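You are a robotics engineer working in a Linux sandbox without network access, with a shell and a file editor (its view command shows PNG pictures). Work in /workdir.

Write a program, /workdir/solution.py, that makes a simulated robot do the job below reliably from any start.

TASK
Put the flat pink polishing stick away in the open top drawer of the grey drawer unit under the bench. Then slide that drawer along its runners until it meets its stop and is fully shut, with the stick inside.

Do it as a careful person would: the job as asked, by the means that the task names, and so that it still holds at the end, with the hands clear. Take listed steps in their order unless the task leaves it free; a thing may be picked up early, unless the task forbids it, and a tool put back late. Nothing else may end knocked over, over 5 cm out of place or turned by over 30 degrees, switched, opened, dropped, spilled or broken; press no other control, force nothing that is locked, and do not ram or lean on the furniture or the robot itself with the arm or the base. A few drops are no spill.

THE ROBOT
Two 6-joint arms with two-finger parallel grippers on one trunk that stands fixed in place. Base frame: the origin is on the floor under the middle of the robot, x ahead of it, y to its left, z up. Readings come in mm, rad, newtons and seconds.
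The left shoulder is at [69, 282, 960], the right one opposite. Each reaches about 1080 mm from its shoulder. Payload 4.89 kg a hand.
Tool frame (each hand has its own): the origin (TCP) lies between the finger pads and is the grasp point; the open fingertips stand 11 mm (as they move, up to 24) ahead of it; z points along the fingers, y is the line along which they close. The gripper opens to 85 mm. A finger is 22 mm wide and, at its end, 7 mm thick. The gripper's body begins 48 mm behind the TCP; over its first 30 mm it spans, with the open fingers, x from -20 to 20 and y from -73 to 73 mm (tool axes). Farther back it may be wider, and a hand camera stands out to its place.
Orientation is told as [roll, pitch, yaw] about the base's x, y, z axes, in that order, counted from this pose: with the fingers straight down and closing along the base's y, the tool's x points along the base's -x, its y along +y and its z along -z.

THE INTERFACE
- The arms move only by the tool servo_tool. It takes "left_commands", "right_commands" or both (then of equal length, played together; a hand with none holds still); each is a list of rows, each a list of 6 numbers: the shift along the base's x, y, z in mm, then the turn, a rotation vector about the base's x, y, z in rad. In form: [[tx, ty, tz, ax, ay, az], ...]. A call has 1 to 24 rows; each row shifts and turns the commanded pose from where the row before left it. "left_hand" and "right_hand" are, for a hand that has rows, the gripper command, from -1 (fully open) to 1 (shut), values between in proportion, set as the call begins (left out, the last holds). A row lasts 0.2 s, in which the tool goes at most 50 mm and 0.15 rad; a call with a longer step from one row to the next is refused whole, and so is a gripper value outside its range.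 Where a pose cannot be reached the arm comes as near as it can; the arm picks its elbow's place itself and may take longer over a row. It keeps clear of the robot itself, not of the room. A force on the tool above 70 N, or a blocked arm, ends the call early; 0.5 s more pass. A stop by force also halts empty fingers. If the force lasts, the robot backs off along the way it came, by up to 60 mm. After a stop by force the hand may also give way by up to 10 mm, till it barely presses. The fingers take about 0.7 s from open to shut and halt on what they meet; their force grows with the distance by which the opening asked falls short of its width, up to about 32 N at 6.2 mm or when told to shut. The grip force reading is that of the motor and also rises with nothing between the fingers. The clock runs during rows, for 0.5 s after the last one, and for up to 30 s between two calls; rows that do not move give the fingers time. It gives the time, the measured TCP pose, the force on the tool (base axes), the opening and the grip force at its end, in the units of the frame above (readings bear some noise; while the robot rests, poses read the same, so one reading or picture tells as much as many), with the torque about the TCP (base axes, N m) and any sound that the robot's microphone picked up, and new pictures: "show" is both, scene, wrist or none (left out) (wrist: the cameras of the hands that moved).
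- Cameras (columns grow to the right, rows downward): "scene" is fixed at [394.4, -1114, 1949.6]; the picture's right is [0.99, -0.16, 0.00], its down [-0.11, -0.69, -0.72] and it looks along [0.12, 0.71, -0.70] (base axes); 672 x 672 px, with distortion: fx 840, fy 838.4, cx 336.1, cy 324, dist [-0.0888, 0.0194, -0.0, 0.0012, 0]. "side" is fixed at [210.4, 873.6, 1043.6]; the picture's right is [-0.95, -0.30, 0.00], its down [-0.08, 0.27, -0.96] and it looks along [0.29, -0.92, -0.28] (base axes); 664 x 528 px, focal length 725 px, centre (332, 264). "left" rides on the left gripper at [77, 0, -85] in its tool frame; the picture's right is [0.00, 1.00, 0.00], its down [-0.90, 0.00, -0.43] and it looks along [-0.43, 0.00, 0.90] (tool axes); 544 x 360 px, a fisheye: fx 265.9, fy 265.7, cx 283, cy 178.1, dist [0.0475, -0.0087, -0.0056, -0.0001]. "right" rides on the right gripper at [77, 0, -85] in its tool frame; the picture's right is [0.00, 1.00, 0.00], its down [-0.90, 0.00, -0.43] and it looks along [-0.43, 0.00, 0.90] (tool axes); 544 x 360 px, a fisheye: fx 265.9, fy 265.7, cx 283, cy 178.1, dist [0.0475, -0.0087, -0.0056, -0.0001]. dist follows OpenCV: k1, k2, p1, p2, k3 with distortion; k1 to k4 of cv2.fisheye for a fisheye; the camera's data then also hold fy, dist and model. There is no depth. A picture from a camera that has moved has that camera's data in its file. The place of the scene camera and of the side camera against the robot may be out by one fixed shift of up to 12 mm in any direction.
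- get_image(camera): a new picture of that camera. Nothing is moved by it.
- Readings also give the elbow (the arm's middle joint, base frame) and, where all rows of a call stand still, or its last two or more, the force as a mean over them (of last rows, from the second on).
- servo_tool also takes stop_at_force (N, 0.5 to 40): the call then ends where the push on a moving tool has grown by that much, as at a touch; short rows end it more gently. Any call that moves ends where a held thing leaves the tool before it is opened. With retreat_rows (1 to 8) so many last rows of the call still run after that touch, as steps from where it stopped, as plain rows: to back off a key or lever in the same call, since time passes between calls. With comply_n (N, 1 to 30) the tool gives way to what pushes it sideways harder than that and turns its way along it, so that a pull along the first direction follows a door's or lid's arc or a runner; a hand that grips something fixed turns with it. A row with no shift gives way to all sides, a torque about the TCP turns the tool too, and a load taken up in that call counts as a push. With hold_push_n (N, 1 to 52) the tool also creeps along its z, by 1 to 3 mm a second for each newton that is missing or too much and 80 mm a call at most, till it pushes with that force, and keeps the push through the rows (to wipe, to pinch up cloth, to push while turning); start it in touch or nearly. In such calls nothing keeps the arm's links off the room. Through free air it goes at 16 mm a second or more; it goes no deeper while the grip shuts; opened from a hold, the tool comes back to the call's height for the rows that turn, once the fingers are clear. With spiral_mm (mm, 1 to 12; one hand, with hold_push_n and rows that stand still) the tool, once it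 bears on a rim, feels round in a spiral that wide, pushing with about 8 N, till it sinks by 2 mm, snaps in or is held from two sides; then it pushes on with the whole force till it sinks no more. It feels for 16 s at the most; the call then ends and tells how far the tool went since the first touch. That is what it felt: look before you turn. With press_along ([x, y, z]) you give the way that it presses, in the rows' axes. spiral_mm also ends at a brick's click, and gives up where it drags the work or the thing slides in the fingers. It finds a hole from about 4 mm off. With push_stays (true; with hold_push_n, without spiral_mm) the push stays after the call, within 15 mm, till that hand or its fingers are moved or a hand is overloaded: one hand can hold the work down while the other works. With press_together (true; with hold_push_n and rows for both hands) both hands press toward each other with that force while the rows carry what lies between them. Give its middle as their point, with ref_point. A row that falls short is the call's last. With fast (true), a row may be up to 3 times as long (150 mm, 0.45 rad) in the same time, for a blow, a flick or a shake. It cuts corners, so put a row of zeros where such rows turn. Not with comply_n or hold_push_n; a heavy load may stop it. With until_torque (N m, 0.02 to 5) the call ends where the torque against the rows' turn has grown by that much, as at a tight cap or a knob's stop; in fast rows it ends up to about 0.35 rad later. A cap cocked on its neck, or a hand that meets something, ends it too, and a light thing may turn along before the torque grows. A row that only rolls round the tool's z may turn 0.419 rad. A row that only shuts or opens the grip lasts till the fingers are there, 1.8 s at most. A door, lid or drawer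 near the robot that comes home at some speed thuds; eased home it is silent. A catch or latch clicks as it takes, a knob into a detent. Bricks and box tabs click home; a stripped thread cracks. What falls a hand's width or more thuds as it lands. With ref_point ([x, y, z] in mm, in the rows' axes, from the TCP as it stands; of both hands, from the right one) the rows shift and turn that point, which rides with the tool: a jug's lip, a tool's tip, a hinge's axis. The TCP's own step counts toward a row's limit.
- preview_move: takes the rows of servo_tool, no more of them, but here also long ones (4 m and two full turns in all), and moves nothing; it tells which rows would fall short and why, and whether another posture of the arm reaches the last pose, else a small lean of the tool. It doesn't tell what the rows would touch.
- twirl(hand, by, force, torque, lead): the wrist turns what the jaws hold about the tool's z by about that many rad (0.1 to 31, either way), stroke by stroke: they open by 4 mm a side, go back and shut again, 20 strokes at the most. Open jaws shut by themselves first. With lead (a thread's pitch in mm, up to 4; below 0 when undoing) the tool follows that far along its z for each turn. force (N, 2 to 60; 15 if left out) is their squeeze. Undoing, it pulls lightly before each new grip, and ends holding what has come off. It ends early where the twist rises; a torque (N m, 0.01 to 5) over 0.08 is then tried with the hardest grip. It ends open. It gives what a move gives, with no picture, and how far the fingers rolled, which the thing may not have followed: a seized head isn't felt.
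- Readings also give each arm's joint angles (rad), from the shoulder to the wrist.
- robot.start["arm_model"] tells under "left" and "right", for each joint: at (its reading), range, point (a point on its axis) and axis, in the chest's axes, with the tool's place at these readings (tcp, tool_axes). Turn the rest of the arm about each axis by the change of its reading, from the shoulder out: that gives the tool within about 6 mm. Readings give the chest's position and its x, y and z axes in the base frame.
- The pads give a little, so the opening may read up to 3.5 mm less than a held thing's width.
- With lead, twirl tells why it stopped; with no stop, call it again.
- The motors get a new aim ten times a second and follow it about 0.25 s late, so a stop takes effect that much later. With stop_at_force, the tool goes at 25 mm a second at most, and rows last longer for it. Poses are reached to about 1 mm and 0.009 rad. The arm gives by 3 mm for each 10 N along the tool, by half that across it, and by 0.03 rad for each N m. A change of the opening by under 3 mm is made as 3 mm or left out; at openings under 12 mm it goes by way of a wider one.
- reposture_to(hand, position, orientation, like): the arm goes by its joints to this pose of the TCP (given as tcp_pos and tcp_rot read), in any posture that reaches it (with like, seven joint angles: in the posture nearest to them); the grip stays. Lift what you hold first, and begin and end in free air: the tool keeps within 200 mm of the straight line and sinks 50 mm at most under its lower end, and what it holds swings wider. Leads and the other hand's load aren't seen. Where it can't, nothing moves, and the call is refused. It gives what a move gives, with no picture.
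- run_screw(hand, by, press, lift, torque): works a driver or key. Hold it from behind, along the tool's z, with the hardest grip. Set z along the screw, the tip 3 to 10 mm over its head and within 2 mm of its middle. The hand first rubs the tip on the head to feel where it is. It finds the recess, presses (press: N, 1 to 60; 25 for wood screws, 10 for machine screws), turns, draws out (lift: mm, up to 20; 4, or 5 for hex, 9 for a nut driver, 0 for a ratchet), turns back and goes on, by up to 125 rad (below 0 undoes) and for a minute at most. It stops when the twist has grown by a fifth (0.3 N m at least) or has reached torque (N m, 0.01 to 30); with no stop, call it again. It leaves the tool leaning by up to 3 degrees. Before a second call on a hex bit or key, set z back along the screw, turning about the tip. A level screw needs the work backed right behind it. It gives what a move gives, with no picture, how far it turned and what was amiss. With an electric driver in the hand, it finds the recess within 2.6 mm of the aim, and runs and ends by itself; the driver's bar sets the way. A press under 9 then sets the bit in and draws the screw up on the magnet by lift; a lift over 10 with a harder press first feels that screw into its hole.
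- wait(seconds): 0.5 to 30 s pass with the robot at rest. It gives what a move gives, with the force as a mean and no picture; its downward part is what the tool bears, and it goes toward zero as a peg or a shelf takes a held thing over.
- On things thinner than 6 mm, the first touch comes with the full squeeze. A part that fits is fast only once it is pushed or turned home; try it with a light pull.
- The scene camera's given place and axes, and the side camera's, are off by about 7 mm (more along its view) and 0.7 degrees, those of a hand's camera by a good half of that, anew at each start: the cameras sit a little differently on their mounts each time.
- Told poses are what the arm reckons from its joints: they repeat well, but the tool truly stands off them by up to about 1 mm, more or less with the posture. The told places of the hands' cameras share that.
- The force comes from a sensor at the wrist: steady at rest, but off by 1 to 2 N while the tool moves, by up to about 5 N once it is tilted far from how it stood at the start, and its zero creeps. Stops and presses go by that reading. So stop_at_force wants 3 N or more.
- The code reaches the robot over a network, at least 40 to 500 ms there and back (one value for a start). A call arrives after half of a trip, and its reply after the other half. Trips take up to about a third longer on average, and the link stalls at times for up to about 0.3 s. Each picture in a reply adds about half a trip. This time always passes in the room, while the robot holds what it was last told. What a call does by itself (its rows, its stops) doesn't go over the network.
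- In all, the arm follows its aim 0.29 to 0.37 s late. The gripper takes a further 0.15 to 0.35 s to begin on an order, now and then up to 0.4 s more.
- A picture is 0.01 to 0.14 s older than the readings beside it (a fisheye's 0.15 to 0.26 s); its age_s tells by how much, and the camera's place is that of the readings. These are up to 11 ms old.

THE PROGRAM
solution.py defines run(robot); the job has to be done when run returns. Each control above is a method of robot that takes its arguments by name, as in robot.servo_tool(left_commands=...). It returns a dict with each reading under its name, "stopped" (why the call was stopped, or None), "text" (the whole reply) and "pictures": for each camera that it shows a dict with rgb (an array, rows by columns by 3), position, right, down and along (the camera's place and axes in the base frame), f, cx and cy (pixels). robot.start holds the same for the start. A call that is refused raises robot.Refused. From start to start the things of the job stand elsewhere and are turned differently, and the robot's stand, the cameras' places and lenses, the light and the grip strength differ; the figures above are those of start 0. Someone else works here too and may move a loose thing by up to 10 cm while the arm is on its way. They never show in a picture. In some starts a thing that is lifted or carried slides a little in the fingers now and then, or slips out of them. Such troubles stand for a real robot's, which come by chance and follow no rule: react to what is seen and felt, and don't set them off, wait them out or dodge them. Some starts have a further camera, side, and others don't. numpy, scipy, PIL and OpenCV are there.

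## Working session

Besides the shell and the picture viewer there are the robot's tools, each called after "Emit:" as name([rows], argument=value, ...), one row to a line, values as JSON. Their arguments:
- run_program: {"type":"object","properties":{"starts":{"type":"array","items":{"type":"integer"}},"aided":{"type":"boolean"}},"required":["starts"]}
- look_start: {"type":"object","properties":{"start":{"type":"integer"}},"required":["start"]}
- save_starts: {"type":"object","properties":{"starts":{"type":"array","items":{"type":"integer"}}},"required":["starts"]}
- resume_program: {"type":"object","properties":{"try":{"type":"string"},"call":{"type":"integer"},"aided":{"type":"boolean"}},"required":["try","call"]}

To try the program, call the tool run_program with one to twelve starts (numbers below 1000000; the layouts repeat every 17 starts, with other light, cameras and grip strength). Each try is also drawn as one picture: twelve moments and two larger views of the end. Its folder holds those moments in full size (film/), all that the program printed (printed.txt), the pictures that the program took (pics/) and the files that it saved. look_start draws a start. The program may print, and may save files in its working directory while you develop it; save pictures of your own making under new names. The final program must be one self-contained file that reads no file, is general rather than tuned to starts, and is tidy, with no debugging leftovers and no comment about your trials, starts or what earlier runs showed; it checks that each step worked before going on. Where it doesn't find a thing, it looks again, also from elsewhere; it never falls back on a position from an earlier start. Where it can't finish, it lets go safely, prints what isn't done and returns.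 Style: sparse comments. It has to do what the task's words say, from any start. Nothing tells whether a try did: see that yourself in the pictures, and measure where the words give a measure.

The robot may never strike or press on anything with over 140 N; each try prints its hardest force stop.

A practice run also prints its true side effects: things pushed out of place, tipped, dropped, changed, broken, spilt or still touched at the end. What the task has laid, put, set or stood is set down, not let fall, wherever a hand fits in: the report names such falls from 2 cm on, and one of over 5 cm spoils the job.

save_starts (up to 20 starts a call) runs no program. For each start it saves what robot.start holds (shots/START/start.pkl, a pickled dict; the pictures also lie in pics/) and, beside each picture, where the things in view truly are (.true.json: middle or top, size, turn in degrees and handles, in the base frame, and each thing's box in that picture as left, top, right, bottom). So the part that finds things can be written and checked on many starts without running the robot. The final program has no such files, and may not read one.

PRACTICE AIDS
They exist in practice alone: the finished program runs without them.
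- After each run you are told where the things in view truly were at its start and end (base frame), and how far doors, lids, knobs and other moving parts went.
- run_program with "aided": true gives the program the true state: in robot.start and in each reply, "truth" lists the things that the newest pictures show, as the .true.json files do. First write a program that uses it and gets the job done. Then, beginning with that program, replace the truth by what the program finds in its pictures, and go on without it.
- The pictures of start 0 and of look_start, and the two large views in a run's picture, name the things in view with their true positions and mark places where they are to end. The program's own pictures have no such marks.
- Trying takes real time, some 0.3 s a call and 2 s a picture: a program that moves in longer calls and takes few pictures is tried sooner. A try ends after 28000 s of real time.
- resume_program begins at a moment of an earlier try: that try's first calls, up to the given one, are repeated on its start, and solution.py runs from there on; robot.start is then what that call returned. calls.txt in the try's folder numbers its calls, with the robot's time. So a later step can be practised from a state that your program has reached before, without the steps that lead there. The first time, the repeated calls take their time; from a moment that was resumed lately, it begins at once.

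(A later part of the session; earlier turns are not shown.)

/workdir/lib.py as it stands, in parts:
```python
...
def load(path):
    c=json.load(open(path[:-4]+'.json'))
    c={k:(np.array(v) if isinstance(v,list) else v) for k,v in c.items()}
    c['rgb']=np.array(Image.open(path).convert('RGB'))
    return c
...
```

```bash
cd /workdir && sed -n 330,721p solution.py
```

```text
def finger_direction(yaw, lean):
    return np.array([np.sin(lean) * np.cos(yaw), np.sin(lean) * np.sin(yaw), -np.cos(lean)])


def pose(tip, yaw=0.0, lean=0.0, back=0.0):
    """TCP position and angles with the fingertips at tip, or drawn back from it along the fingers."""
    return np.r_[tip - (TIP_AHEAD_OF_TCP + back) * finger_direction(yaw, lean), 0.0, -lean, yaw]


def raised(start, height):
    return start + np.r_[height * UP, 0.0, 0.0, 0.0]


def rows_along(path):
    path = np.asarray(path)
    turns = Rotation.from_euler("xyz", path[:, 3:])
    return np.hstack([np.diff(path[:, :3], axis=0), (turns[1:] * turns[:-1].inv()).as_rotvec()]).tolist()


class Arms:
    """The robot's two arms, moved by poses."""

    def __init__(self, robot):
        self.robot = robot
        self.state = robot.start
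        self.mount_errors = {}

    def pose(self, hand):
        return np.r_[self.state[f"{hand}_tcp_pos"], self.state[f"{hand}_tcp_rot"]]

    def tip(self, hand):
        now = self.pose(hand)
        return now[:3] + TIP_AHEAD_OF_TCP * finger_direction(now[5], -now[4])

    def opening(self, hand):
        return self.state[f"{hand}_width"]

    def reaches(self, hand, *poses):
        reply = self.robot.preview_move(**{f"{hand}_commands": rows_along([self.pose(hand), *poses])})
        return "every row is in reach" in reply["text"]

    def move(self, goals, step=35.0, touch=None):
        """Move the hands straight to their goals. Returns why they stopped early, or None."""
        starts = {hand: self.pose(hand) for hand in goals}
        ways = [goals[hand] - starts[hand] for hand in goals]
        count = int(max(max(np.linalg.norm(way[:3]) / step, np.abs(way[3:]).sum() / 0.12) for way in ways)) + 1
        rows = {hand: rows_along(np.linspace(starts[hand], goals[hand], count + 1)) for hand in goals}
        guard = {"stop_at_force": touch} if touch else {}
        for first in range(0, count, 24):
            commands = {f"{hand}_commands": rows[hand][first:first + 24] for hand in goals}
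            self.state = self.robot.servo_tool(**commands, **guard)
            if self.state["stopped"]:
                return self.state["stopped"]
        return None

    def grip(self, hand, opening):
        command = {f"{hand}_commands": [[0.0] * 6], f"{hand}_hand": 1.0 - 2.0 * opening / FULL_OPENING}
        self.state = self.robot.servo_tool(**command)

    def look(self, *hands):
        """A view from each of these hands, taken once they have come to rest."""
        self.state = self.robot.servo_tool(**{f"{hand}_commands": [[0.0] * 6] * 2 for hand in hands}, show="wrist")
        views = [View(self.state["pictures"][hand], self.opening(hand)) for hand in hands]
        for hand, view in zip(hands, views):
            view.correct(self.mount_errors.get(hand, np.zeros(2)))
        return views

    def calibrate(self, hand, views):
        """Measure once how the hand's camera sits, and correct these and all later views."""
        if hand not in self.mount_errors:
            self.mount_errors[hand] = mount_error(views)
            for view in views:
                view.correct(self.mount_errors[hand])


class Grasp:
    """One way to take the stick: the hand, its heading and lean, and the place along the stick."""

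    def __init__(self, hand, turn, lean, offset):
        self.hand, self.turn, self.lean, self.offset = hand, turn, lean, offset

    def frame(self, stick):
        return Frame(stick.at(self.offset), wrapped(stick.yaw + self.turn))

    def pose(self, stick, back=0.0):
        frame = self.frame(stick)
        return pose(frame.at(0, 0, FINGER_WIDTH / 2 * np.sin(self.lean)), frame.yaw, self.lean, back)

    def hover(self, stick):
        return pose(stick.at(self.offset / 3), self.frame(stick).yaw, self.lean, 95.0)

    def camera_behind(self):
        return 121.0 * np.sin(self.lean) + 80.0 * np.cos(self.lean)

    def cost(self, stick, room):
        """Low for a central, upright grasp within easy reach and clear of things."""
        frame = self.frame(stick)
        wrist = self.pose(stick, WRIST_BEHIND_TCP)[:3]
        stretch = np.linalg.norm(wrist - SHOULDERS[self.hand])
        if abs(frame.yaw) > np.radians(125) or stretch > WRIST_REACH or not room.admits(wrist):
            return np.inf
        behind, slant = self.camera_behind(), np.tan(self.lean)
        fingers = sum(room.share(frame, -16 - 20 * slant, 16, *side) for side in ((23, 47), (-47, -23)))
        knuckles = sum(room.share(frame, -20 - 60 * slant, 16 - 30 * slant, *side) for side in ((47, 67), (-67, -47)))
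        camera = room.share(frame, -behind - 22, -behind + 22, -22, 22)
        return (8 * fingers + 2.5 * knuckles + 5 * camera * self.lean + (self.offset / 40) ** 2 + 1.5 * self.lean
                + 0.2 * abs(frame.yaw) + ramp(stretch, 820, WRIST_REACH) + stretch / 500)


class Job:
    def __init__(self, robot):
        self.arms = Arms(robot)
        self.drawer = self.bench = None
        self.carrying = None
        self.trail = []
        self.failed_offsets = []
        self.lifted = False
        self.grip_height = 0.0

    def go(self, goals, step=35.0, touch=None):
        if self.arms.move(goals, step, touch):
            raise Retry("the hand met something on its way")
        if any(np.linalg.norm(self.arms.pose(hand)[:3] - goals[hand][:3]) > 12 for hand in goals):
            raise Retry("a move fell short")

    def mark(self, hand):
        """Note the hand's pose as a point on the way back."""
        self.trail.append((hand, self.arms.pose(hand)))

    def enter(self, hand, goal, step=20.0, touch=None):
        self.mark(hand)
        self.go({hand: goal}, step, touch)

    def back_out(self, keep=0):
        while len(self.trail) > keep:
            hand, goal = self.trail.pop()
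            self.arms.move({hand: goal}, 15)

    def withdraw(self):
        """Set down what is held, leave by the way the hand came, and rise above the bench."""
        if self.carrying and self.holding(self.carrying):
            over_bench = self.bench.local(self.arms.tip(self.carrying))[0] > 0
            self.set_down(BENCH_HEIGHT + (0.0 if over_bench else TRAY_FLOOR))
        self.carrying = None
        self.back_out()
        for hand in HANDS:
            missing = BENCH_HEIGHT + 150 - self.arms.tip(hand)[2]
            if missing > 10:
                self.arms.move({hand: raised(self.arms.pose(hand), missing)}, 5, touch=10)

    def holding(self, hand):
        return abs(self.arms.opening(hand) - STICK_WIDTH) < 5

    def park(self, *hands):
        self.go({hand: np.array([520.0, SHOULDERS[hand][1] * 1.12, 1020.0, 0.0, 0.0, 0.0]) for hand in hands})

    def locate_drawer(self):
        for x, y, z in ((590, 90, 1000), (650, 90, 1060), (520, 90, 1060), (590, 250, 1060), (590, -100, 1060)):
            self.arms.move({"left": pose(np.array([x, y + 150.0, z])), "right": pose(np.array([x, y - 150.0, z]))})
            views = self.arms.look(*HANDS)
            drawer = find_drawer(views)
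            edge = drawer and find_bench_edge(views, drawer)
            if edge:
                self.drawer, self.bench = drawer, Frame(drawer.at(edge), drawer.yaw)
                return
        raise Unfinished("the open drawer was not found")

    def survey(self, shift, height):
        """The stick on the bench and the clutter around it, from three views with each hand; or None."""
        views = {hand: [] for hand in HANDS}
        lanes = {"left": 90.0 + shift, "right": -190.0 + shift}
        for x, y in ((55, -60), (115, 0), (55, 60)):
            self.go({hand: pose(self.bench.at(x, lanes[hand] + y, height), self.bench.yaw, 0.2) for hand in HANDS})
            for hand, view in zip(HANDS, self.arms.look(*HANDS)):
                views[hand].append(view)
        best, best_score = None, 0.3
        for hand in HANDS:
            self.arms.calibrate(hand, views[hand])
            for view in views[hand]:
                for score, stick in stick_candidates(view, self.bench.at(120, lanes[hand]), 240)[:3]:
                    clutter = Clutter(views[hand], stick.origin, self.bench)
                    score *= clutter.standing(stick)
                    if score > best_score:
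                        best, best_score = (stick, clutter), score
        return best

    def search_drawer(self):
        """The views, out of three into the drawer, that show the stick."""
        hand, views = "right", []
        self.park("left")
        self.arms.grip(hand, FULL_OPENING)
        self.go({hand: pose(self.bench.at(-130, 0, 150), self.bench.yaw, 0.2)})
        for x, y, z, lean in ((-130, 0, -40, 0.2), (-150, 50, -100, 0.1), (-110, -50, -100, 0.35)):
            self.enter(hand, pose(self.bench.at(x, y, z), self.bench.yaw, lean))
            views += self.arms.look(hand)
        self.withdraw()
        return [view for view in views if stick_in_drawer(view, self.drawer)]

    def locate_stick(self):
        """The stick's frame and the room around it; once it has been held, it may lie in the drawer."""
        views = self.search_drawer() if self.lifted else []
        if views:
            fits = [fit for view in views for fit in stick_candidates(view, self.drawer.at(190, 0, TRAY_FLOOR), 190)]
            if not fits:
                raise Unfinished("the stick does not lie flat")
            return max(fits, key=lambda fit: fit[0])[1], Tray(self.drawer, self.bench)
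        for hand in HANDS:
            if self.arms.opening(hand) < FULL_OPENING - 5:
                self.arms.grip(hand, FULL_OPENING)
        for shift, height in ((0, 190), (-150, 190), (150, 190), (0, 270)):
            found = self.survey(shift, height)
            if found:
                return found
        raise Unfinished("the stick was not found")

    def choose_grasp(self, stick, room):
        grasps = [Grasp(*choice) for choice in itertools.product(
            HANDS, (0.0, np.pi), np.radians([12, 18, 24, 30, 36]), cells(-45, 30, 7.5))]
        costs = {}
        for grasp in grasps:
            cost = grasp.cost(stick, room)
            if cost < WORST_GRASP_COST:
                apart = np.abs(np.array(self.failed_offsets) - grasp.offset)
                costs[grasp] = cost + 2 * np.sum(ramp(apart, 45, 0) + (apart == 0))
        for grasp in sorted(costs, key=costs.get)[:60]:
            if self.arms.reaches(grasp.hand, grasp.hover(stick), grasp.pose(stick, -4)):
                return grasp
        raise Unfinished("no hand can get at the stick")

    def line_up(self, grasp, stick):
        """Hover over the stick until a close look agrees with where it is thought to be."""
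        hand, surveyed = grasp.hand, stick
        approach = grasp.hover(stick) + np.r_[70 * UP - 50 * self.bench.axes[:, 0], 0, 0, 0]
        below_bench = BENCH_HEIGHT - stick.origin[2]
        self.go({hand: raised(approach, below_bench)})
        self.arms.grip(hand, GRASP_OPENING)
        if below_bench:
            self.enter(hand, approach, 5, touch=6)
        for _ in range(4):
            self.enter(hand, grasp.hover(stick), 5, touch=6)
            view, = self.arms.look(hand)
            fits = stick_candidates(view, surveyed.origin, 25, np.degrees(stick.yaw) + np.arange(-12, 13, 3))
            if not fits or fits[0][0] < 0.25:
                raise Retry("the stick is no longer where it was seen")
            last, stick = stick, trim_stick(view, fits[0][1])
            if abs(last.local(stick.origin)[1]) < 2.5 and abs(wrapped(stick.yaw - last.yaw)) < 0.05:
                break
        return stick

    def pick(self, grasp, stick):
        hand = grasp.hand
        self.failed_offsets.append(grasp.offset)
        self.enter(hand, grasp.pose(stick, 45), 5, touch=5)
        self.enter(hand, grasp.pose(stick, 14), 3, touch=4)
        self.arms.move({hand: grasp.pose(stick, -4)}, 1.5, touch=4)
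        if self.arms.pose(hand)[2] > grasp.pose(stick)[2] + 6:
            raise Retry("a finger came down on something")
        self.arms.move({hand: raised(self.arms.pose(hand), 2.5)})
        self.arms.grip(hand, 0.0)
        if not self.holding(hand):
            self.arms.grip(hand, GRASP_OPENING)
            raise Retry("the fingers missed the stick")
        self.carrying, self.lifted = hand, True
        self.grip_height = self.arms.tip(hand)[2] - stick.origin[2]
        self.failed_offsets.clear()

    def carry(self, goal, step=20.0, touch=None):
        self.go({self.carrying: goal}, step, touch)
        if not self.holding(self.carrying):
            raise Retry("the stick slipped out")

    def place(self, grasp, stick):
        hand, drawer, bench = grasp.hand, self.drawer, self.bench

        def level(frame, x, z):
            return pose(frame.at(x, 0, z), frame.yaw, grasp.lean)

        above, within = level(bench, -130, 88), level(bench, -130, FRONT_TOP + 70)
        if stick.origin[2] < BENCH_HEIGHT:
            self.carry(pose(drawer.at(150, 0, FRONT_TOP + 25), grasp.frame(stick).yaw, grasp.lean), 5, touch=6)
            self.carry(within, 5, touch=6)
        else:
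            self.trail.clear()
            lifted = raised(self.arms.pose(hand), 85)
            self.carry(lifted, 12)
            depth = bench.local(lifted[:3])[0]
            if depth > 110:
                self.carry(lifted - np.r_[(depth - 100) * bench.axes[:, 0], 0, 0, 0])
            # The way leads over the bench and the drawer only, never over the floor.
            for goal in (level(bench, 60, 88), above, within):
                self.carry(goal)
        self.trail = [(hand, above)]
        for goal in (level(drawer, 150, FRONT_TOP + 25), level(drawer, 70 + grasp.camera_behind(), TRAY_RIM)):
            self.mark(hand)
            self.carry(goal, 5, touch=6)
        self.mark(hand)
        if not self.set_down(BENCH_HEIGHT + TRAY_FLOOR):
            raise Retry("the stick slipped out")

    def set_down(self, surface):
        """Lower the stick onto the surface at this height and let go. Returns whether it was held until then."""
        hand = self.carrying
        for height, step, force in ((18, 4, 4), (-8, 1.5, 4), (-8, 1.5, 12), (-8, 1.5, 20)):
            self.arms.move({hand: raised(self.arms.pose(hand), surface + height - self.arms.tip(hand)[2])}, step, force)
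            if self.arms.tip(hand)[2] < surface + self.grip_height + 5:
                break
        held = self.holding(hand)
        self.arms.grip(hand, GRASP_OPENING + 8)
        self.carrying = None
        self.arms.move({hand: raised(self.arms.pose(hand), 30)}, 8)
        return held

    def attempt(self):
        """Pick the stick up and lay it in the drawer. Returns whether it is then seen there."""
        try:
            self.locate_drawer()
            stick, room = self.locate_stick()
            self.park(*HANDS)
            grasp = self.choose_grasp(stick, room)
            stick = self.line_up(grasp, stick)
            self.pick(grasp, stick)
            self.place(grasp, stick)
            self.back_out(keep=2)
            return stick_in_drawer(*self.arms.look(grasp.hand), self.drawer)
        except Retry as reason:
            print(f"Looking again: {reason}.")
            return False
        finally:
            self.withdraw()

    def put_stick_away(self):
        try:
            if not any(self.attempt() for _ in range(8)):
                raise Unfinished("no attempt at the stick worked")
        except Unfinished as reason:
            if not (self.lifted and self.search_drawer()):
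                raise
            print(f"The stick fell into the drawer and was not laid down again ({reason}).")

    def push_drawer(self):
        hand, drawer = "right", self.drawer
        travel = drawer.local(self.bench.origin)[0] + BENCH_OVERHANG

        def pushing(x, z=TRAY_RIM):
            # The hand leans back more and more, so that the wrist stays clear of the bench.
            lean = np.radians(10 + 30 * ramp(x, 0, travel - 120))
            return pose(drawer.at(x - FINGER_WIDTH / 2, 0, z), drawer.yaw, lean)

        def progress():
            return drawer.local(self.arms.tip(hand))[0] + FINGER_WIDTH / 2

        self.park("left")
        self.arms.grip(hand, 0.0)
        self.go({hand: pushing(-35, 150)})
        self.enter(hand, pushing(-35, FRONT_TOP + 30), 30)
        self.enter(hand, pushing(-35), 5, touch=6)
        self.mark(hand)
        self.arms.move({hand: pushing(0)}, 2, touch=4)
        for x in (travel / 2 - 60, travel - 120, travel - 40):
            if self.arms.move({hand: pushing(x)}, 4, touch=30):
                break
            self.mark(hand)
        last = -np.inf
        for force in (12, 22, 32, 40, 40):
            stopped = self.arms.move({hand: pushing(travel + 60)}, 1.2, touch=force)
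            if stopped and progress() - last < 1.5 and progress() > travel - 15:
                return
            last = progress()
        raise Unfinished("the drawer did not come to its stop")

    def shut_drawer(self):
        for _ in range(3):
            try:
                return self.push_drawer()
            except Retry as reason:
                print(f"Looking again: {reason}.")
                self.withdraw()
                self.locate_drawer()
        raise Unfinished("the hand did not get to the drawer's front")


def run(robot):
    job = Job(robot)
    left_to_do = "putting the stick away and shutting the drawer"
    try:
        job.put_stick_away()
        left_to_do = "shutting the drawer"
        job.shut_drawer()
        print("The stick is in the drawer and the drawer is shut.")
    except (Unfinished, Retry, robot.Refused) as reason:
        print(f"Not done: {left_to_do} ({reason}).")
    job.withdraw()
```

```bash
cd /workdir && ls runs/014_start5104; python -c "
for n in [11233, 12252, 13273, 14294, 15315, 16333, 17345, 18371, 19392, 20413]: print(n, n%17)
for l in [11,12,13,14,15,16,5,11,13,15,12,14]:
    pass
print([17*(700+37*i)+l for i,l in enumerate([11,12,13,14,15,16,5,0,2,7,9,13])])"
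```

```text
calls.txt
film
film.png
pics
printed.txt
solution.py
11233 13
12252 12
13273 13
14294 14
15315 15
16333 13
17345 5
18371 11
19392 12
20413 13
[11911, 12541, 13171, 13801, 14431, 15061, 15679, 16303, 16934, 17568, 18199, 18832]
```

Emit:
run_program(starts=[11911,12541,13171,13801,14431,15061,15679,16303,16934,17568,18199,18832])

```text
start 11911: the program ran to its end; ended at 160 s after 56 calls; force stops 0; side effects: none; picture: runs/015_start11911/film.png
truly, at the start (base frame, mm): polishing stick middle [865.0, -98.0, 756.0], turned -15.0 degrees; top drawer unit drawer inside top [713.0, 90.0, 490.0], turned -90.0 degrees; top drawer unit drawer middle [653.0, 90.0, 503.0], slid to 300.0 (shut 0.0, open 455.0); sample box middle [835.0, 270.0, 784.0], turned -90.0 degrees; press ram middle [980.0, -200.0, 919.0], slid to -0.0 (shut 0.0, open 42.0); leaf sprig middle [780.0, -537.0, 771.0], turned -100.0 degrees; creased face half middle [803.0, -541.0, 780.0], turned -100.0 degrees; creased face half middle [867.0, -501.0, 780.0], turned 110.0 degrees; unglued toy peach middle [803.0, -541.0, 763.0], turned -100.0 degrees; unglued toy peach middle [867.0, -501.0, 763.0], turned 110.0 degrees; leaf sprig middle [889.0, -493.0, 771.0], turned 110.0 degrees; press lever middle [1043.0, -247.0, 987.0], turned to -0.0 degrees (shut 0.0, open 105.0); shallow steel tray middle [828.0, -562.0, 765.0], turned -95.0 degrees; cardboard liner middle [828.0, -562.0, 753.0], turned -95.0 degrees; toy peach middle [769.0, -606.0, 771.0], turned -110.0 degrees; creased face half middle [829.0, -613.0, 780.0], turned -30.0 degrees
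truly, at the end (base frame, mm): polishing stick middle [919.0, 93.0, 496.0], turned 1.0 degrees; top drawer unit drawer middle [953.0, 90.0, 503.0], slid to -0.0 (shut 0.0, open 455.0); sample box middle [835.0, 270.0, 784.0], turned -90.0 degrees
truly, parts that move: top drawer unit drawer slides from 0 (shut) to 455 (open) mm: 300 at the start, -0 to 300 on the way, -0 at the end; press ram slides from 0 (shut) to 42 (open) mm: -0 at the start, -0 to -0 on the way, -0 at the end; press lever turns from 0 (shut) to 105 (open) degrees: -0 at the start, -0 to -0 on the way, -0 at the end; kitchen scale tare button slides from 0 (shut) to 2 (open) mm: -0 at the start, -0 to -0 on the way, -0 at the end; ink pad lid turns from 0 (shut) to 180 (open) degrees: 180 at the start, 180 to 180 on the way, 180 at the end; middle drawer unit drawer slides from 0 (shut) to 455 (open) mm: 0 at the start, 0 to 0 on the way, 0 at the end
The stick is in the drawer and the drawer is shut.

start 12541: the program ran to its end; ended at 145 s after 54 calls; force stops 0; side effects: none; picture: runs/015_start12541/film.png
truly, at the start (base frame, mm): polishing stick middle [785.0, -41.0, 756.0], turned 172.0 degrees; top drawer unit drawer inside top [663.0, 140.0, 490.0], turned -90.0 degrees; top drawer unit drawer middle [603.0, 140.0, 503.0], slid to 300.0 (shut 0.0, open 455.0); sample box middle [785.0, 320.0, 784.0], turned -90.0 degrees; press ram middle [930.0, -150.0, 919.0], slid to -0.0 (shut 0.0, open 42.0)
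truly, at the end (base frame, mm): polishing stick middle [882.0, 134.0, 496.0], turned 180.0 degrees; top drawer unit drawer middle [903.0, 140.0, 503.0], slid to -0.0 (shut 0.0, open 455.0); sample box middle [785.0, 320.0, 784.0], turned -90.0 degrees
truly, parts that move: top drawer unit drawer slides from 0 (shut) to 455 (open) mm: 300 at the start, -0 to 300 on the way, -0 at the end; press ram slides from 0 (shut) to 42 (open) mm: -0 at the start, -0 to -0 on the way, -0 at the end; kitchen scale tare button slides from 0 (shut) to 2 (open) mm: -0 at the start, -0 to -0 on the way, -0 at the end; press lever turns from 0 (shut) to 105 (open) degrees: -0 at the start, -0 to -0 on the way, -0 at the end; ink pad lid turns from 0 (shut) to 180 (open) degrees: 180 at the start, 180 to 180 on the way, 180 at the end; middle drawer unit drawer slides from 0 (shut) to 455 (open) mm: 0 at the start, 0 to 0 on the way, 0 at the end
The stick is in the drawer and the drawer is shut.

start 13171: the program ran to its end; ended at 159 s after 55 calls; force stops 0; side effects: none; picture: runs/015_start13171/film.png
truly, at the start (base frame, mm): polishing stick middle [852.0, 61.0, 756.0], turned 105.0 degrees; top drawer unit drawer inside top [763.0, 140.0, 490.0], turned -90.0 degrees; top drawer unit drawer middle [703.0, 140.0, 503.0], slid to 300.0 (shut 0.0, open 455.0); sample box middle [885.0, 320.0, 784.0], turned -90.0 degrees
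truly, at the end (base frame, mm): polishing stick middle [957.0, 139.0, 496.0], turned 180.0 degrees; top drawer unit drawer middle [1003.0, 140.0, 503.0], slid to -0.0 (shut 0.0, open 455.0)
truly, parts that move: top drawer unit drawer slides from 0 (shut) to 455 (open) mm: 300 at the start, 0 to 300 on the way, -0 at the end; press ram slides from 0 (shut) to 42 (open) mm: -0 at the start, -0 to -0 on the way, -0 at the end; kitchen scale tare button slides from 0 (shut) to 2 (open) mm: -0 at the start, -0 to -0 on the way, -0 at the end; press lever turns from 0 (shut) to 105 (open) degrees: -0 at the start, -0 to -0 on the way, -0 at the end; ink pad lid turns from 0 (shut) to 180 (open) degrees: 180 at the start, 180 to 180 on the way, 180 at the end; middle drawer unit drawer slides from 0 (shut) to 455 (open) mm: 0 at the start, 0 to 0 on the way, 0 at the end
The stick is in the drawer and the drawer is shut.

start 13801: the program ran to its end; ended at 145 s after 53 calls; force stops 0; side effects: none; picture: runs/015_start13801/film.png
truly, at the start (base frame, mm): polishing stick middle [808.0, -213.0, 756.0], turned 20.0 degrees; top drawer unit drawer inside top [713.0, 90.0, 490.0], turned -90.0 degrees; top drawer unit drawer middle [653.0, 90.0, 503.0], slid to 300.0 (shut 0.0, open 455.0); sample box middle [835.0, 270.0, 784.0], turned -90.0 degrees; press ram middle [980.0, -200.0, 919.0], slid to -0.0 (shut 0.0, open 42.0); creased face half middle [867.0, -501.0, 780.0], turned 110.0 degrees; leaf sprig middle [780.0, -537.0, 771.0], turned -100.0 degrees; creased face half middle [803.0, -541.0, 780.0], turned -100.0 degrees; unglued toy peach middle [867.0, -501.0, 763.0], turned 110.0 degrees; leaf sprig middle [889.0, -493.0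, 771.0], turned 110.0 degrees; unglued toy peach middle [803.0, -541.0, 763.0], turned -100.0 degrees; press lever middle [1043.0, -247.0, 987.0], turned to -0.0 degrees (shut 0.0, open 105.0); kitchen scale tare button middle [974.0, 205.0, 769.0], slid to -0.0 (shut 0.0, open 2.0); shallow steel tray middle [828.0, -562.0, 765.0], turned -95.0 degrees; cardboard liner middle [828.0, -562.0, 753.0], turned -95.0 degrees; toy peach middle [769.0, -606.0, 771.0], turned -110.0 degrees
truly, at the end (base frame, mm): polishing stick middle [925.0, 89.0, 496.0], turned 0.0 degrees; top drawer unit drawer middle [953.0, 90.0, 503.0], slid to -0.0 (shut 0.0, open 455.0); sample box middle [835.0, 270.0, 784.0], turned -90.0 degrees
truly, parts that move: top drawer unit drawer slides from 0 (shut) to 455 (open) mm: 300 at the start, 0 to 300 on the way, -0 at the end; press ram slides from 0 (shut) to 42 (open) mm: -0 at the start, -0 to -0 on the way, -0 at the end; press lever turns from 0 (shut) to 105 (open) degrees: -0 at the start, -0 to -0 on the way, -0 at the end; kitchen scale tare button slides from 0 (shut) to 2 (open) mm: -0 at the start, -0 to -0 on the way, -0 at the end; ink pad lid turns from 0 (shut) to 180 (open) degrees: 180 at the start, 180 to 180 on the way, 180 at the end; middle drawer unit drawer slides from 0 (shut) to 455 (open) mm: 0 at the start, 0 to 0 on the way, 0 at the end
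The stick is in the drawer and the drawer is shut.

start 14431: the program ran to its end; ended at 143 s after 53 calls; force stops 0; side effects: none; picture: runs/015_start14431/film.png
truly, at the start (base frame, mm): polishing stick middle [836.0, -32.0, 756.0], turned 81.0 degrees; top drawer unit drawer inside top [763.0, 90.0, 490.0], turned -90.0 degrees; top drawer unit drawer middle [703.0, 90.0, 503.0], slid to 300.0 (shut 0.0, open 455.0); sample box middle [885.0, 270.0, 784.0], turned -90.0 degrees; kitchen scale tare button middle [1024.0, 205.0, 769.0], slid to -0.0 (shut 0.0, open 2.0)
truly, at the end (base frame, mm): polishing stick middle [974.0, 90.0, 496.0], turned 0.0 degrees; top drawer unit drawer middle [1003.0, 90.0, 503.0], slid to -0.0 (shut 0.0, open 455.0)
truly, parts that move: top drawer unit drawer slides from 0 (shut) to 455 (open) mm: 300 at the start, -0 to 300 on the way, -0 at the end; kitchen scale tare button slides from 0 (shut) to 2 (open) mm: -0 at the start, -0 to -0 on the way, -0 at the end; press ram slides from 0 (shut) to 42 (open) mm: -0 at the start, -0 to -0 on the way, -0 at the end; press lever turns from 0 (shut) to 105 (open) degrees: -0 at the start, -0 to -0 on the way, -0 at the end; ink pad lid turns from 0 (shut) to 180 (open) degrees: 180 at the start, 180 to 180 on the way, 180 at the end; middle drawer unit drawer slides from 0 (shut) to 455 (open) mm: 0 at the start, 0 to 0 on the way, 0 at the end
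The stick is in the drawer and the drawer is shut.

start 15061: the program ran to its end; ended at 151 s after 56 calls; force stops 0; side effects: none; picture: runs/015_start15061/film.png
truly, at the start (base frame, mm): polishing stick middle [891.0, -168.0, 756.0], turned -85.0 degrees; top drawer unit drawer inside top [763.0, 90.0, 490.0], turned -90.0 degrees; top drawer unit drawer middle [703.0, 90.0, 503.0], slid to 300.0 (shut 0.0, open 455.0); sample box middle [885.0, 270.0, 784.0], turned -90.0 degrees; leaf sprig middle [830.0, -537.0, 771.0], turned -100.0 degrees; creased face half middle [853.0, -541.0, 780.0], turned -100.0 degrees; unglued toy peach middle [853.0, -541.0, 763.0], turned -100.0 degrees; press ram middle [1030.0, -200.0, 919.0], slid to -0.0 (shut 0.0, open 42.0); creased face half middle [917.0, -501.0, 780.0], turned 110.0 degrees; unglued toy peach middle [917.0, -501.0, 763.0], turned 110.0 degrees; leaf sprig middle [939.0, -493.0, 771.0], turned 110.0 degrees; toy peach middle [819.0, -606.0, 771.0], turned -110.0 degrees; shallow steel tray middle [878.0, -562.0, 765.0], turned -95.0 degrees; kitchen scale tare button middle [1024.0, 205.0, 769.0], slid to -0.0 (shut 0.0, open 2.0); cardboard liner middle [878.0, -562.0, 753.0], turned -95.0 degrees; press lever middle [1093.0, -247.0, 987.0], turned to -0.0 degrees (shut 0.0, open 105.0)
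truly, at the end (base frame, mm): polishing stick middle [1008.0, 92.0, 496.0], turned 0.0 degrees; top drawer unit drawer middle [1003.0, 90.0, 503.0], slid to -0.0 (shut 0.0, open 455.0)
truly, parts that move: top drawer unit drawer slides from 0 (shut) to 455 (open) mm: 300 at the start, -0 to 300 on the way, -0 at the end; press ram slides from 0 (shut) to 42 (open) mm: -0 at the start, -0 to -0 on the way, -0 at the end; kitchen scale tare button slides from 0 (shut) to 2 (open) mm: -0 at the start, -0 to -0 on the way, -0 at the end; press lever turns from 0 (shut) to 105 (open) degrees: -0 at the start, -0 to -0 on the way, -0 at the end; ink pad lid turns from 0 (shut) to 180 (open) degrees: 180 at the start, 180 to 180 on the way, 180 at the end; middle drawer unit drawer slides from 0 (shut) to 455 (open) mm: 0 at the start, 0 to 0 on the way, 0 at the end
The stick is in the drawer and the drawer is shut.

start 15679: the program ran to its end; ended at 275 s after 102 calls; force stops 0; side effects: none; picture: runs/015_start15679/film.png
truly, at the start (base frame, mm): polishing stick middle [788.0, 275.0, 756.0], turned 72.0 degrees; top drawer unit drawer inside top [763.0, 140.0, 490.0], turned -90.0 degrees; top drawer unit drawer middle [703.0, 140.0, 503.0], slid to 300.0 (shut 0.0, open 455.0); sample box middle [885.0, 320.0, 784.0], turned -90.0 degrees
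truly, at the end (base frame, mm): polishing stick middle [1024.0, 138.0, 496.0], turned 0.0 degrees; top drawer unit drawer middle [1003.0, 140.0, 503.0], slid to -0.0 (shut 0.0, open 455.0)
truly, parts that move: top drawer unit drawer slides from 0 (shut) to 455 (open) mm: 300 at the start, 0 to 300 on the way, -0 at the end; press ram slides from 0 (shut) to 42 (open) mm: -0 at the start, -0 to -0 on the way, -0 at the end; press lever turns from 0 (shut) to 105 (open) degrees: -0 at the start, -0 to -0 on the way, -0 at the end; kitchen scale tare button slides from 0 (shut) to 2 (open) mm: -0 at the start, -0 to -0 on the way, -0 at the end; ink pad lid turns from 0 (shut) to 180 (open) degrees: 180 at the start, 180 to 180 on the way, 180 at the end; middle drawer unit drawer slides from 0 (shut) to 455 (open) mm: 0 at the start, 0 to 0 on the way, 0 at the end
Looking again: the hand met something on its way.
Looking again: the hand met something on its way.
The stick is in the drawer and the drawer is shut.

start 16303: the program ran to its end; ended at 158 s after 56 calls; force stops 0; side effects: none; picture: runs/015_start16303/film.png
truly, at the start (base frame, mm): polishing stick middle [911.0, -82.0, 756.0], turned -149.0 degrees; top drawer unit drawer inside top [713.0, 90.0, 490.0], turned -90.0 degrees; top drawer unit drawer middle [653.0, 90.0, 503.0], slid to 300.0 (shut 0.0, open 455.0); leaf sprig middle [780.0, -537.0, 771.0], turned -100.0 degrees; press ram middle [980.0, -200.0, 919.0], slid to -0.0 (shut 0.0, open 42.0); creased face half middle [803.0, -541.0, 780.0], turned -100.0 degrees; unglued toy peach middle [803.0, -541.0, 763.0], turned -100.0 degrees; creased face half middle [867.0, -501.0, 780.0], turned 110.0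 degrees; unglued toy peach middle [867.0, -501.0, 763.0], turned 110.0 degrees; leaf sprig middle [889.0, -493.0, 771.0], turned 110.0 degrees; shallow steel tray middle [828.0, -562.0, 765.0], turned -95.0 degrees; cardboard liner middle [828.0, -562.0, 753.0], turned -95.0 degrees; toy peach middle [769.0, -606.0, 771.0], turned -110.0 degrees; press lever middle [1043.0, -247.0, 987.0], turned to -0.0 degrees (shut 0.0, open 105.0); sample box middle [835.0, 270.0, 784.0], turned -90.0 degrees; creased face half middle [829.0, -613.0, 780.0], turned -30.0 degrees
truly, at the end (base frame, mm): polishing stick middle [915.0, 88.0, 496.0], turned -180.0 degrees; top drawer unit drawer middle [953.0, 90.0, 503.0], slid to -0.0 (shut 0.0, open 455.0); sample box middle [835.0, 270.0, 784.0], turned -90.0 degrees
truly, parts that move: top drawer unit drawer slides from 0 (shut) to 455 (open) mm: 300 at the start, -0 to 300 on the way, -0 at the end; press ram slides from 0 (shut) to 42 (open) mm: -0 at the start, -0 to -0 on the way, -0 at the end; press lever turns from 0 (shut) to 105 (open) degrees: -0 at the start, -0 to -0 on the way, -0 at the end; kitchen scale tare button slides from 0 (shut) to 2 (open) mm: -0 at the start, -0 to -0 on the way, -0 at the end; ink pad lid turns from 0 (shut) to 180 (open) degrees: 180 at the start, 180 to 180 on the way, 180 at the end; middle drawer unit drawer slides from 0 (shut) to 455 (open) mm: 0 at the start, 0 to 0 on the way, 0 at the end
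The stick is in the drawer and the drawer is shut.

start 16934: the program ran to its end; ended at 156 s after 55 calls; force stops 0; side effects: none; picture: runs/015_start16934/film.png
truly, at the start (base frame, mm): polishing stick middle [744.0, -141.0, 756.0], turned 156.0 degrees; top drawer unit drawer inside top [713.0, 140.0, 490.0], turned -90.0 degrees; top drawer unit drawer middle [653.0, 140.0, 503.0], slid to 300.0 (shut 0.0, open 455.0); sample box middle [835.0, 320.0, 784.0], turned -90.0 degrees; leaf sprig middle [780.0, -487.0, 771.0], turned -100.0 degrees; creased face half middle [803.0, -491.0, 780.0], turned -100.0 degrees; unglued toy peach middle [803.0, -491.0, 763.0], turned -100.0 degrees; creased face half middle [867.0, -451.0, 780.0], turned 110.0 degrees; unglued toy peach middle [867.0, -451.0, 763.0], turned 110.0 degrees; press ram middle [980.0, -150.0, 919.0], slid to -0.0 (shut 0.0, open 42.0); leaf sprig middle [889.0, -443.0, 771.0], turned 110.0 degrees; toy peach middle [769.0, -556.0, 771.0], turned -110.0 degrees; shallow steel tray middle [828.0, -512.0, 765.0], turned -95.0 degrees; cardboard liner middle [828.0, -512.0, 753.0], turned -95.0 degrees
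truly, at the end (base frame, mm): polishing stick middle [928.0, 141.0, 496.0], turned -180.0 degrees; top drawer unit drawer middle [953.0, 140.0, 503.0], slid to -0.0 (shut 0.0, open 455.0); sample box middle [835.0, 320.0, 784.0], turned -90.0 degrees
truly, parts that move: top drawer unit drawer slides from 0 (shut) to 455 (open) mm: 300 at the start, -0 to 300 on the way, -0 at the end; press ram slides from 0 (shut) to 42 (open) mm: -0 at the start, -0 to -0 on the way, -0 at the end; kitchen scale tare button slides from 0 (shut) to 2 (open) mm: -0 at the start, -0 to -0 on the way, -0 at the end; press lever turns from 0 (shut) to 105 (open) degrees: -0 at the start, -0 to -0 on the way, -0 at the end; ink pad lid turns from 0 (shut) to 180 (open) degrees: 180 at the start, 180 to 180 on the way, 180 at the end; middle drawer unit drawer slides from 0 (shut) to 455 (open) mm: 0 at the start, 0 to 0 on the way, 0 at the end
The stick is in the drawer and the drawer is shut.

start 17568: the program ran to its end; ended at 161 s after 53 calls; force stops 0; side effects: none; picture: runs/015_start17568/film.png
truly, at the start (base frame, mm): polishing stick middle [770.0, -230.0, 756.0], turned -132.0 degrees; top drawer unit drawer inside top [713.0, 90.0, 490.0], turned -90.0 degrees; top drawer unit drawer middle [653.0, 90.0, 503.0], slid to 300.0 (shut 0.0, open 455.0); sample box middle [835.0, 270.0, 784.0], turned -90.0 degrees; leaf sprig middle [780.0, -537.0, 771.0], turned -100.0 degrees; creased face half middle [803.0, -541.0, 780.0], turned -100.0 degrees; unglued toy peach middle [803.0, -541.0, 763.0], turned -100.0 degrees; press ram middle [980.0, -200.0, 919.0], slid to -0.0 (shut 0.0, open 42.0); creased face half middle [867.0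, -501.0, 780.0], turned 110.0 degrees; unglued toy peach middle [867.0, -501.0, 763.0], turned 110.0 degrees; leaf sprig middle [889.0, -493.0, 771.0], turned 110.0 degrees; toy peach middle [769.0, -606.0, 771.0], turned -110.0 degrees; shallow steel tray middle [828.0, -562.0, 765.0], turned -95.0 degrees; cardboard liner middle [828.0, -562.0, 753.0], turned -95.0 degrees; press lever middle [1043.0, -247.0, 987.0], turned to -0.0 degrees (shut 0.0, open 105.0); creased face half middle [829.0, -613.0, 780.0], turned -30.0 degrees
truly, at the end (base frame, mm): polishing stick middle [936.0, 90.0, 496.0], turned -180.0 degrees; top drawer unit drawer middle [953.0, 90.0, 503.0], slid to -0.0 (shut 0.0, open 455.0); sample box middle [835.0, 270.0, 784.0], turned -90.0 degrees
truly, parts that move: top drawer unit drawer slides from 0 (shut) to 455 (open) mm: 300 at the start, -0 to 300 on the way, -0 at the end; press ram slides from 0 (shut) to 42 (open) mm: -0 at the start, -0 to -0 on the way, -0 at the end; press lever turns from 0 (shut) to 105 (open) degrees: -0 at the start, -0 to -0 on the way, -0 at the end; kitchen scale tare button slides from 0 (shut) to 2 (open) mm: -0 at the start, -0 to -0 on the way, -0 at the end; ink pad lid turns from 0 (shut) to 180 (open) degrees: 180 at the start, 180 to 180 on the way, 180 at the end; middle drawer unit drawer slides from 0 (shut) to 455 (open) mm: 0 at the start, 0 to 0 on the way, 0 at the end
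The stick is in the drawer and the drawer is shut.

start 18199: the program ran to its end; ended at 155 s after 56 calls; force stops 0; side effects: none; picture: runs/015_start18199/film.png
truly, at the start (base frame, mm): polishing stick middle [895.0, 51.0, 756.0], turned 58.0 degrees; top drawer unit drawer inside top [713.0, 90.0, 490.0], turned -90.0 degrees; top drawer unit drawer middle [653.0, 90.0, 503.0], slid to 300.0 (shut 0.0, open 455.0); sample box middle [835.0, 270.0, 784.0], turned -90.0 degrees; press ram middle [980.0, -200.0, 919.0], slid to -0.0 (shut 0.0, open 42.0); kitchen scale tare button middle [974.0, 205.0, 769.0], slid to -0.0 (shut 0.0, open 2.0); press lever middle [1043.0, -247.0, 987.0], turned to -0.0 degrees (shut 0.0, open 105.0); leaf sprig middle [780.0, -537.0, 771.0], turned -100.0 degrees; creased face half middle [803.0, -541.0, 780.0], turned -100.0 degrees; creased face half middle [867.0, -501.0, 780.0], turned 110.0 degrees; unglued toy peach middle [803.0, -541.0, 763.0], turned -100.0 degrees; unglued toy peach middle [867.0, -501.0, 763.0], turned 110.0 degrees; leaf sprig middle [889.0, -493.0, 771.0], turned 110.0 degrees
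truly, at the end (base frame, mm): polishing stick middle [929.0, 88.0, 496.0], turned -1.0 degrees; top drawer unit drawer middle [953.0, 90.0, 503.0], slid to -0.0 (shut 0.0, open 455.0); sample box middle [835.0, 270.0, 784.0], turned -90.0 degrees
truly, parts that move: top drawer unit drawer slides from 0 (shut) to 455 (open) mm: 300 at the start, 0 to 300 on the way, -0 at the end; press ram slides from 0 (shut) to 42 (open) mm: -0 at the start, -0 to -0 on the way, -0 at the end; kitchen scale tare button slides from 0 (shut) to 2 (open) mm: -0 at the start, -0 to -0 on the way, -0 at the end; press lever turns from 0 (shut) to 105 (open) degrees: -0 at the start, -0 to -0 on the way, -0 at the end; ink pad lid turns from 0 (shut) to 180 (open) degrees: 180 at the start, 180 to 180 on the way, 180 at the end; middle drawer unit drawer slides from 0 (shut) to 455 (open) mm: 0 at the start, 0 to 0 on the way, 0 at the end
The stick is in the drawer and the drawer is shut.

start 18832: the program ran to its end; ended at 155 s after 57 calls; force stops 0; side effects: none; picture: runs/015_start18832/film.png
truly, at the start (base frame, mm): polishing stick middle [852.0, 61.0, 756.0], turned 105.0 degrees; top drawer unit drawer inside top [763.0, 140.0, 490.0], turned -90.0 degrees; top drawer unit drawer middle [703.0, 140.0, 503.0], slid to 300.0 (shut 0.0, open 455.0); sample box middle [885.0, 320.0, 784.0], turned -90.0 degrees
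truly, at the end (base frame, mm): polishing stick middle [976.0, 140.0, 496.0], turned 180.0 degrees; top drawer unit drawer middle [1003.0, 140.0, 503.0], slid to -0.0 (shut 0.0, open 455.0)
truly, parts that move: top drawer unit drawer slides from 0 (shut) to 455 (open) mm: 300 at the start, -0 to 300 on the way, -0 at the end; press ram slides from 0 (shut) to 42 (open) mm: -0 at the start, -0 to -0 on the way, -0 at the end; kitchen scale tare button slides from 0 (shut) to 2 (open) mm: -0 at the start, -0 to -0 on the way, -0 at the end; press lever turns from 0 (shut) to 105 (open) degrees: -0 at the start, -0 to -0 on the way, -0 at the end; ink pad lid turns from 0 (shut) to 180 (open) degrees: 180 at the start, 180 to 180 on the way, 180 at the end; middle drawer unit drawer slides from 0 (shut) to 455 (open) mm: 0 at the start, 0 to 0 on the way, 0 at the end
The stick is in the drawer and the drawer is shut.
```

View /workdir/runs/015_start15679/film.png

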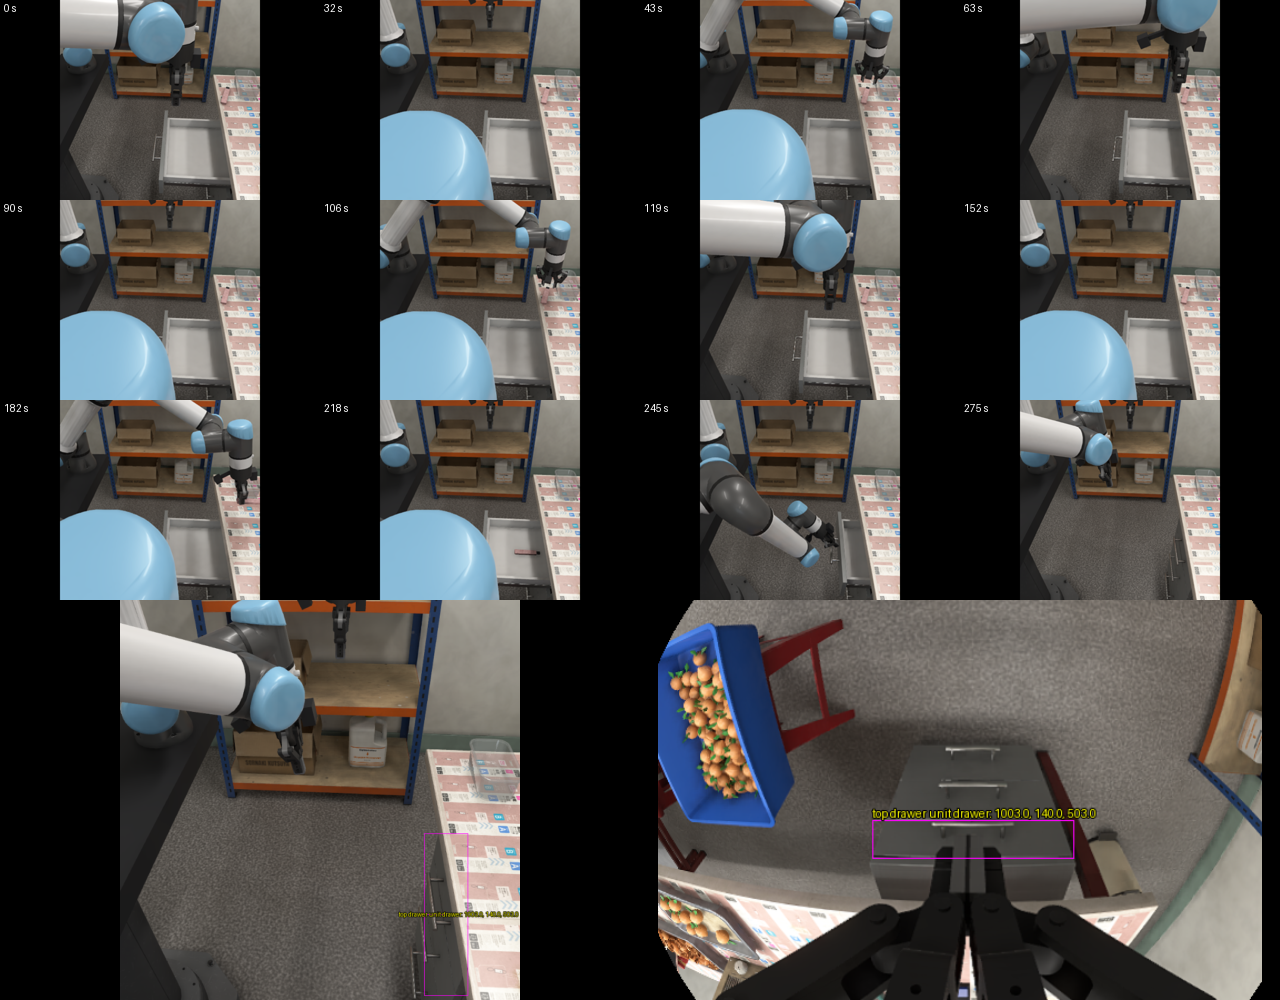

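```bash
cd /workdir && cut -c1-260 runs/015_start15679/calls.txt | sed -n 1,75p; ls runs/015_start15679/pics | head -80
```

```text
1 2.5 s servo_tool
2 3.7 s servo_tool
3 10.4 s servo_tool
4 12.4 s servo_tool
5 13.9 s servo_tool
6 15.0 s servo_tool
7 17.4 s servo_tool
8 19.4 s servo_tool
9 32.5 s servo_tool
10 32.7 s preview_move
11 36.0 s servo_tool
12 37.8 s servo_tool
13 42.1 s servo_tool
14 43.3 s servo_tool
15 46.3 s servo_tool
16 49.2 s servo_tool
17 50.4 s servo_tool
18 52.0 s servo_tool
19 53.9 s servo_tool
20 57.2 s servo_tool
21 58.4 s servo_tool
22 63.0 s servo_tool
23 64.1 s servo_tool
24 68.5 s servo_tool
25 70.6 s servo_tool
26 71.8 s servo_tool
27 73.4 s servo_tool
28 74.6 s servo_tool
29 76.9 s servo_tool
30 78.9 s servo_tool
31 90.2 s servo_tool
32 90.3 s preview_move
33 93.7 s servo_tool
34 95.2 s servo_tool
35 99.6 s servo_tool
36 100.7 s servo_tool
37 101.8 s servo_tool
38 102.9 s servo_tool
39 106.2 s servo_tool
40 108.8 s servo_tool
41 109.9 s servo_tool
42 111.5 s servo_tool
43 112.4 s servo_tool
44 114.4 s servo_tool
45 117.8 s servo_tool
46 118.9 s servo_tool
47 123.5 s servo_tool
48 124.7 s servo_tool
49 129.7 s servo_tool
50 132.5 s servo_tool
51 134.5 s servo_tool
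52 136.9 s servo_tool
53 138.9 s servo_tool
54 140.6 s servo_tool
55 141.8 s servo_tool
56 152.0 s servo_tool
57 152.2 s preview_move
58 155.6 s servo_tool
59 157.3 s servo_tool
60 161.7 s servo_tool
61 162.8 s servo_tool
62 163.8 s servo_tool
63 165.0 s servo_tool
64 167.8 s servo_tool
65 170.8 s servo_tool
66 173.9 s servo_tool
67 174.9 s servo_tool
68 176.4 s servo_tool
69 178.8 s servo_tool
70 181.8 s servo_tool
71 184.5 s servo_tool
72 187.2 s servo_tool
73 190.4 s servo_tool
74 193.8 s servo_tool
75 196.6 s servo_tool
000_left.json
000_left.png
000_right.json
000_right.png
000_scene.json
000_scene.png
000_side.json
000_side.png
002_left.json
002_left.png
002_right.json
002_right.png
005_left.json
005_left.png
005_right.json
005_right.png
007_left.json
007_left.png
007_right.json
007_right.png
010_left.json
010_left.png
010_right.json
010_right.png
018_left.json
018_left.png
028_left.json
028_left.png
028_right.json
028_right.png
031_left.json
031_left.png
031_right.json
031_right.png
035_left.json
035_left.png
035_right.json
035_right.png
037_left.json
037_left.png
037_right.json
037_right.png
040_left.json
040_left.png
040_right.json
040_right.png
048_left.json
048_left.png
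051_left.json
051_left.png
061_left.json
061_left.png
061_right.json
061_right.png
064_left.json
064_left.png
064_right.json
064_right.png
068_left.json
068_left.png
068_right.json
068_right.png
071_left.json
071_left.png
071_right.json
071_right.png
073_left.json
073_left.png
073_right.json
073_right.png
081_left.json
081_left.png
083_left.json
083_left.png
105_left.json
105_left.png
```

```bash
cd /workdir && python -c "
from PIL import Image
import json
d='runs/015_start15679/pics/'
names=['010_left','018_left','051_left','083_left']
im=Image.new('RGB',(544*2,360*2))
for i,n in enumerate(names):
    im.paste(Image.open(d+n+'.png'),((i%2)*544,(i//2)*360))
    j=json.load(open(d+n+'.json')); print(n,{k:j[k] for k in j if k in('position','along','right')})
im=im.resize((1632,1080),Image.LANCZOS); im.save('pics/m15679.png')
"
```

```text
010_left {'position': [711.1, 288.5, 1027.8], 'right': [-0.0014, 1.0, 0.0067], 'along': [0.6026, 0.0062, -0.7979]}
018_left {'position': [751.8, 163.8, 930.7], 'right': [-0.9513, 0.3082, 0.0023], 'along': [0.1865, 0.5816, -0.7918]}
051_left {'position': [754.1, 171.8, 929.3], 'right': [-0.9416, 0.3369, -0.0007], 'along': [0.206, 0.5742, -0.7924]}
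083_left {'position': [744.8, 147.4, 928.9], 'right': [-0.9392, 0.3432, 0.003], 'along': [0.2088, 0.5782, -0.7887]}
```

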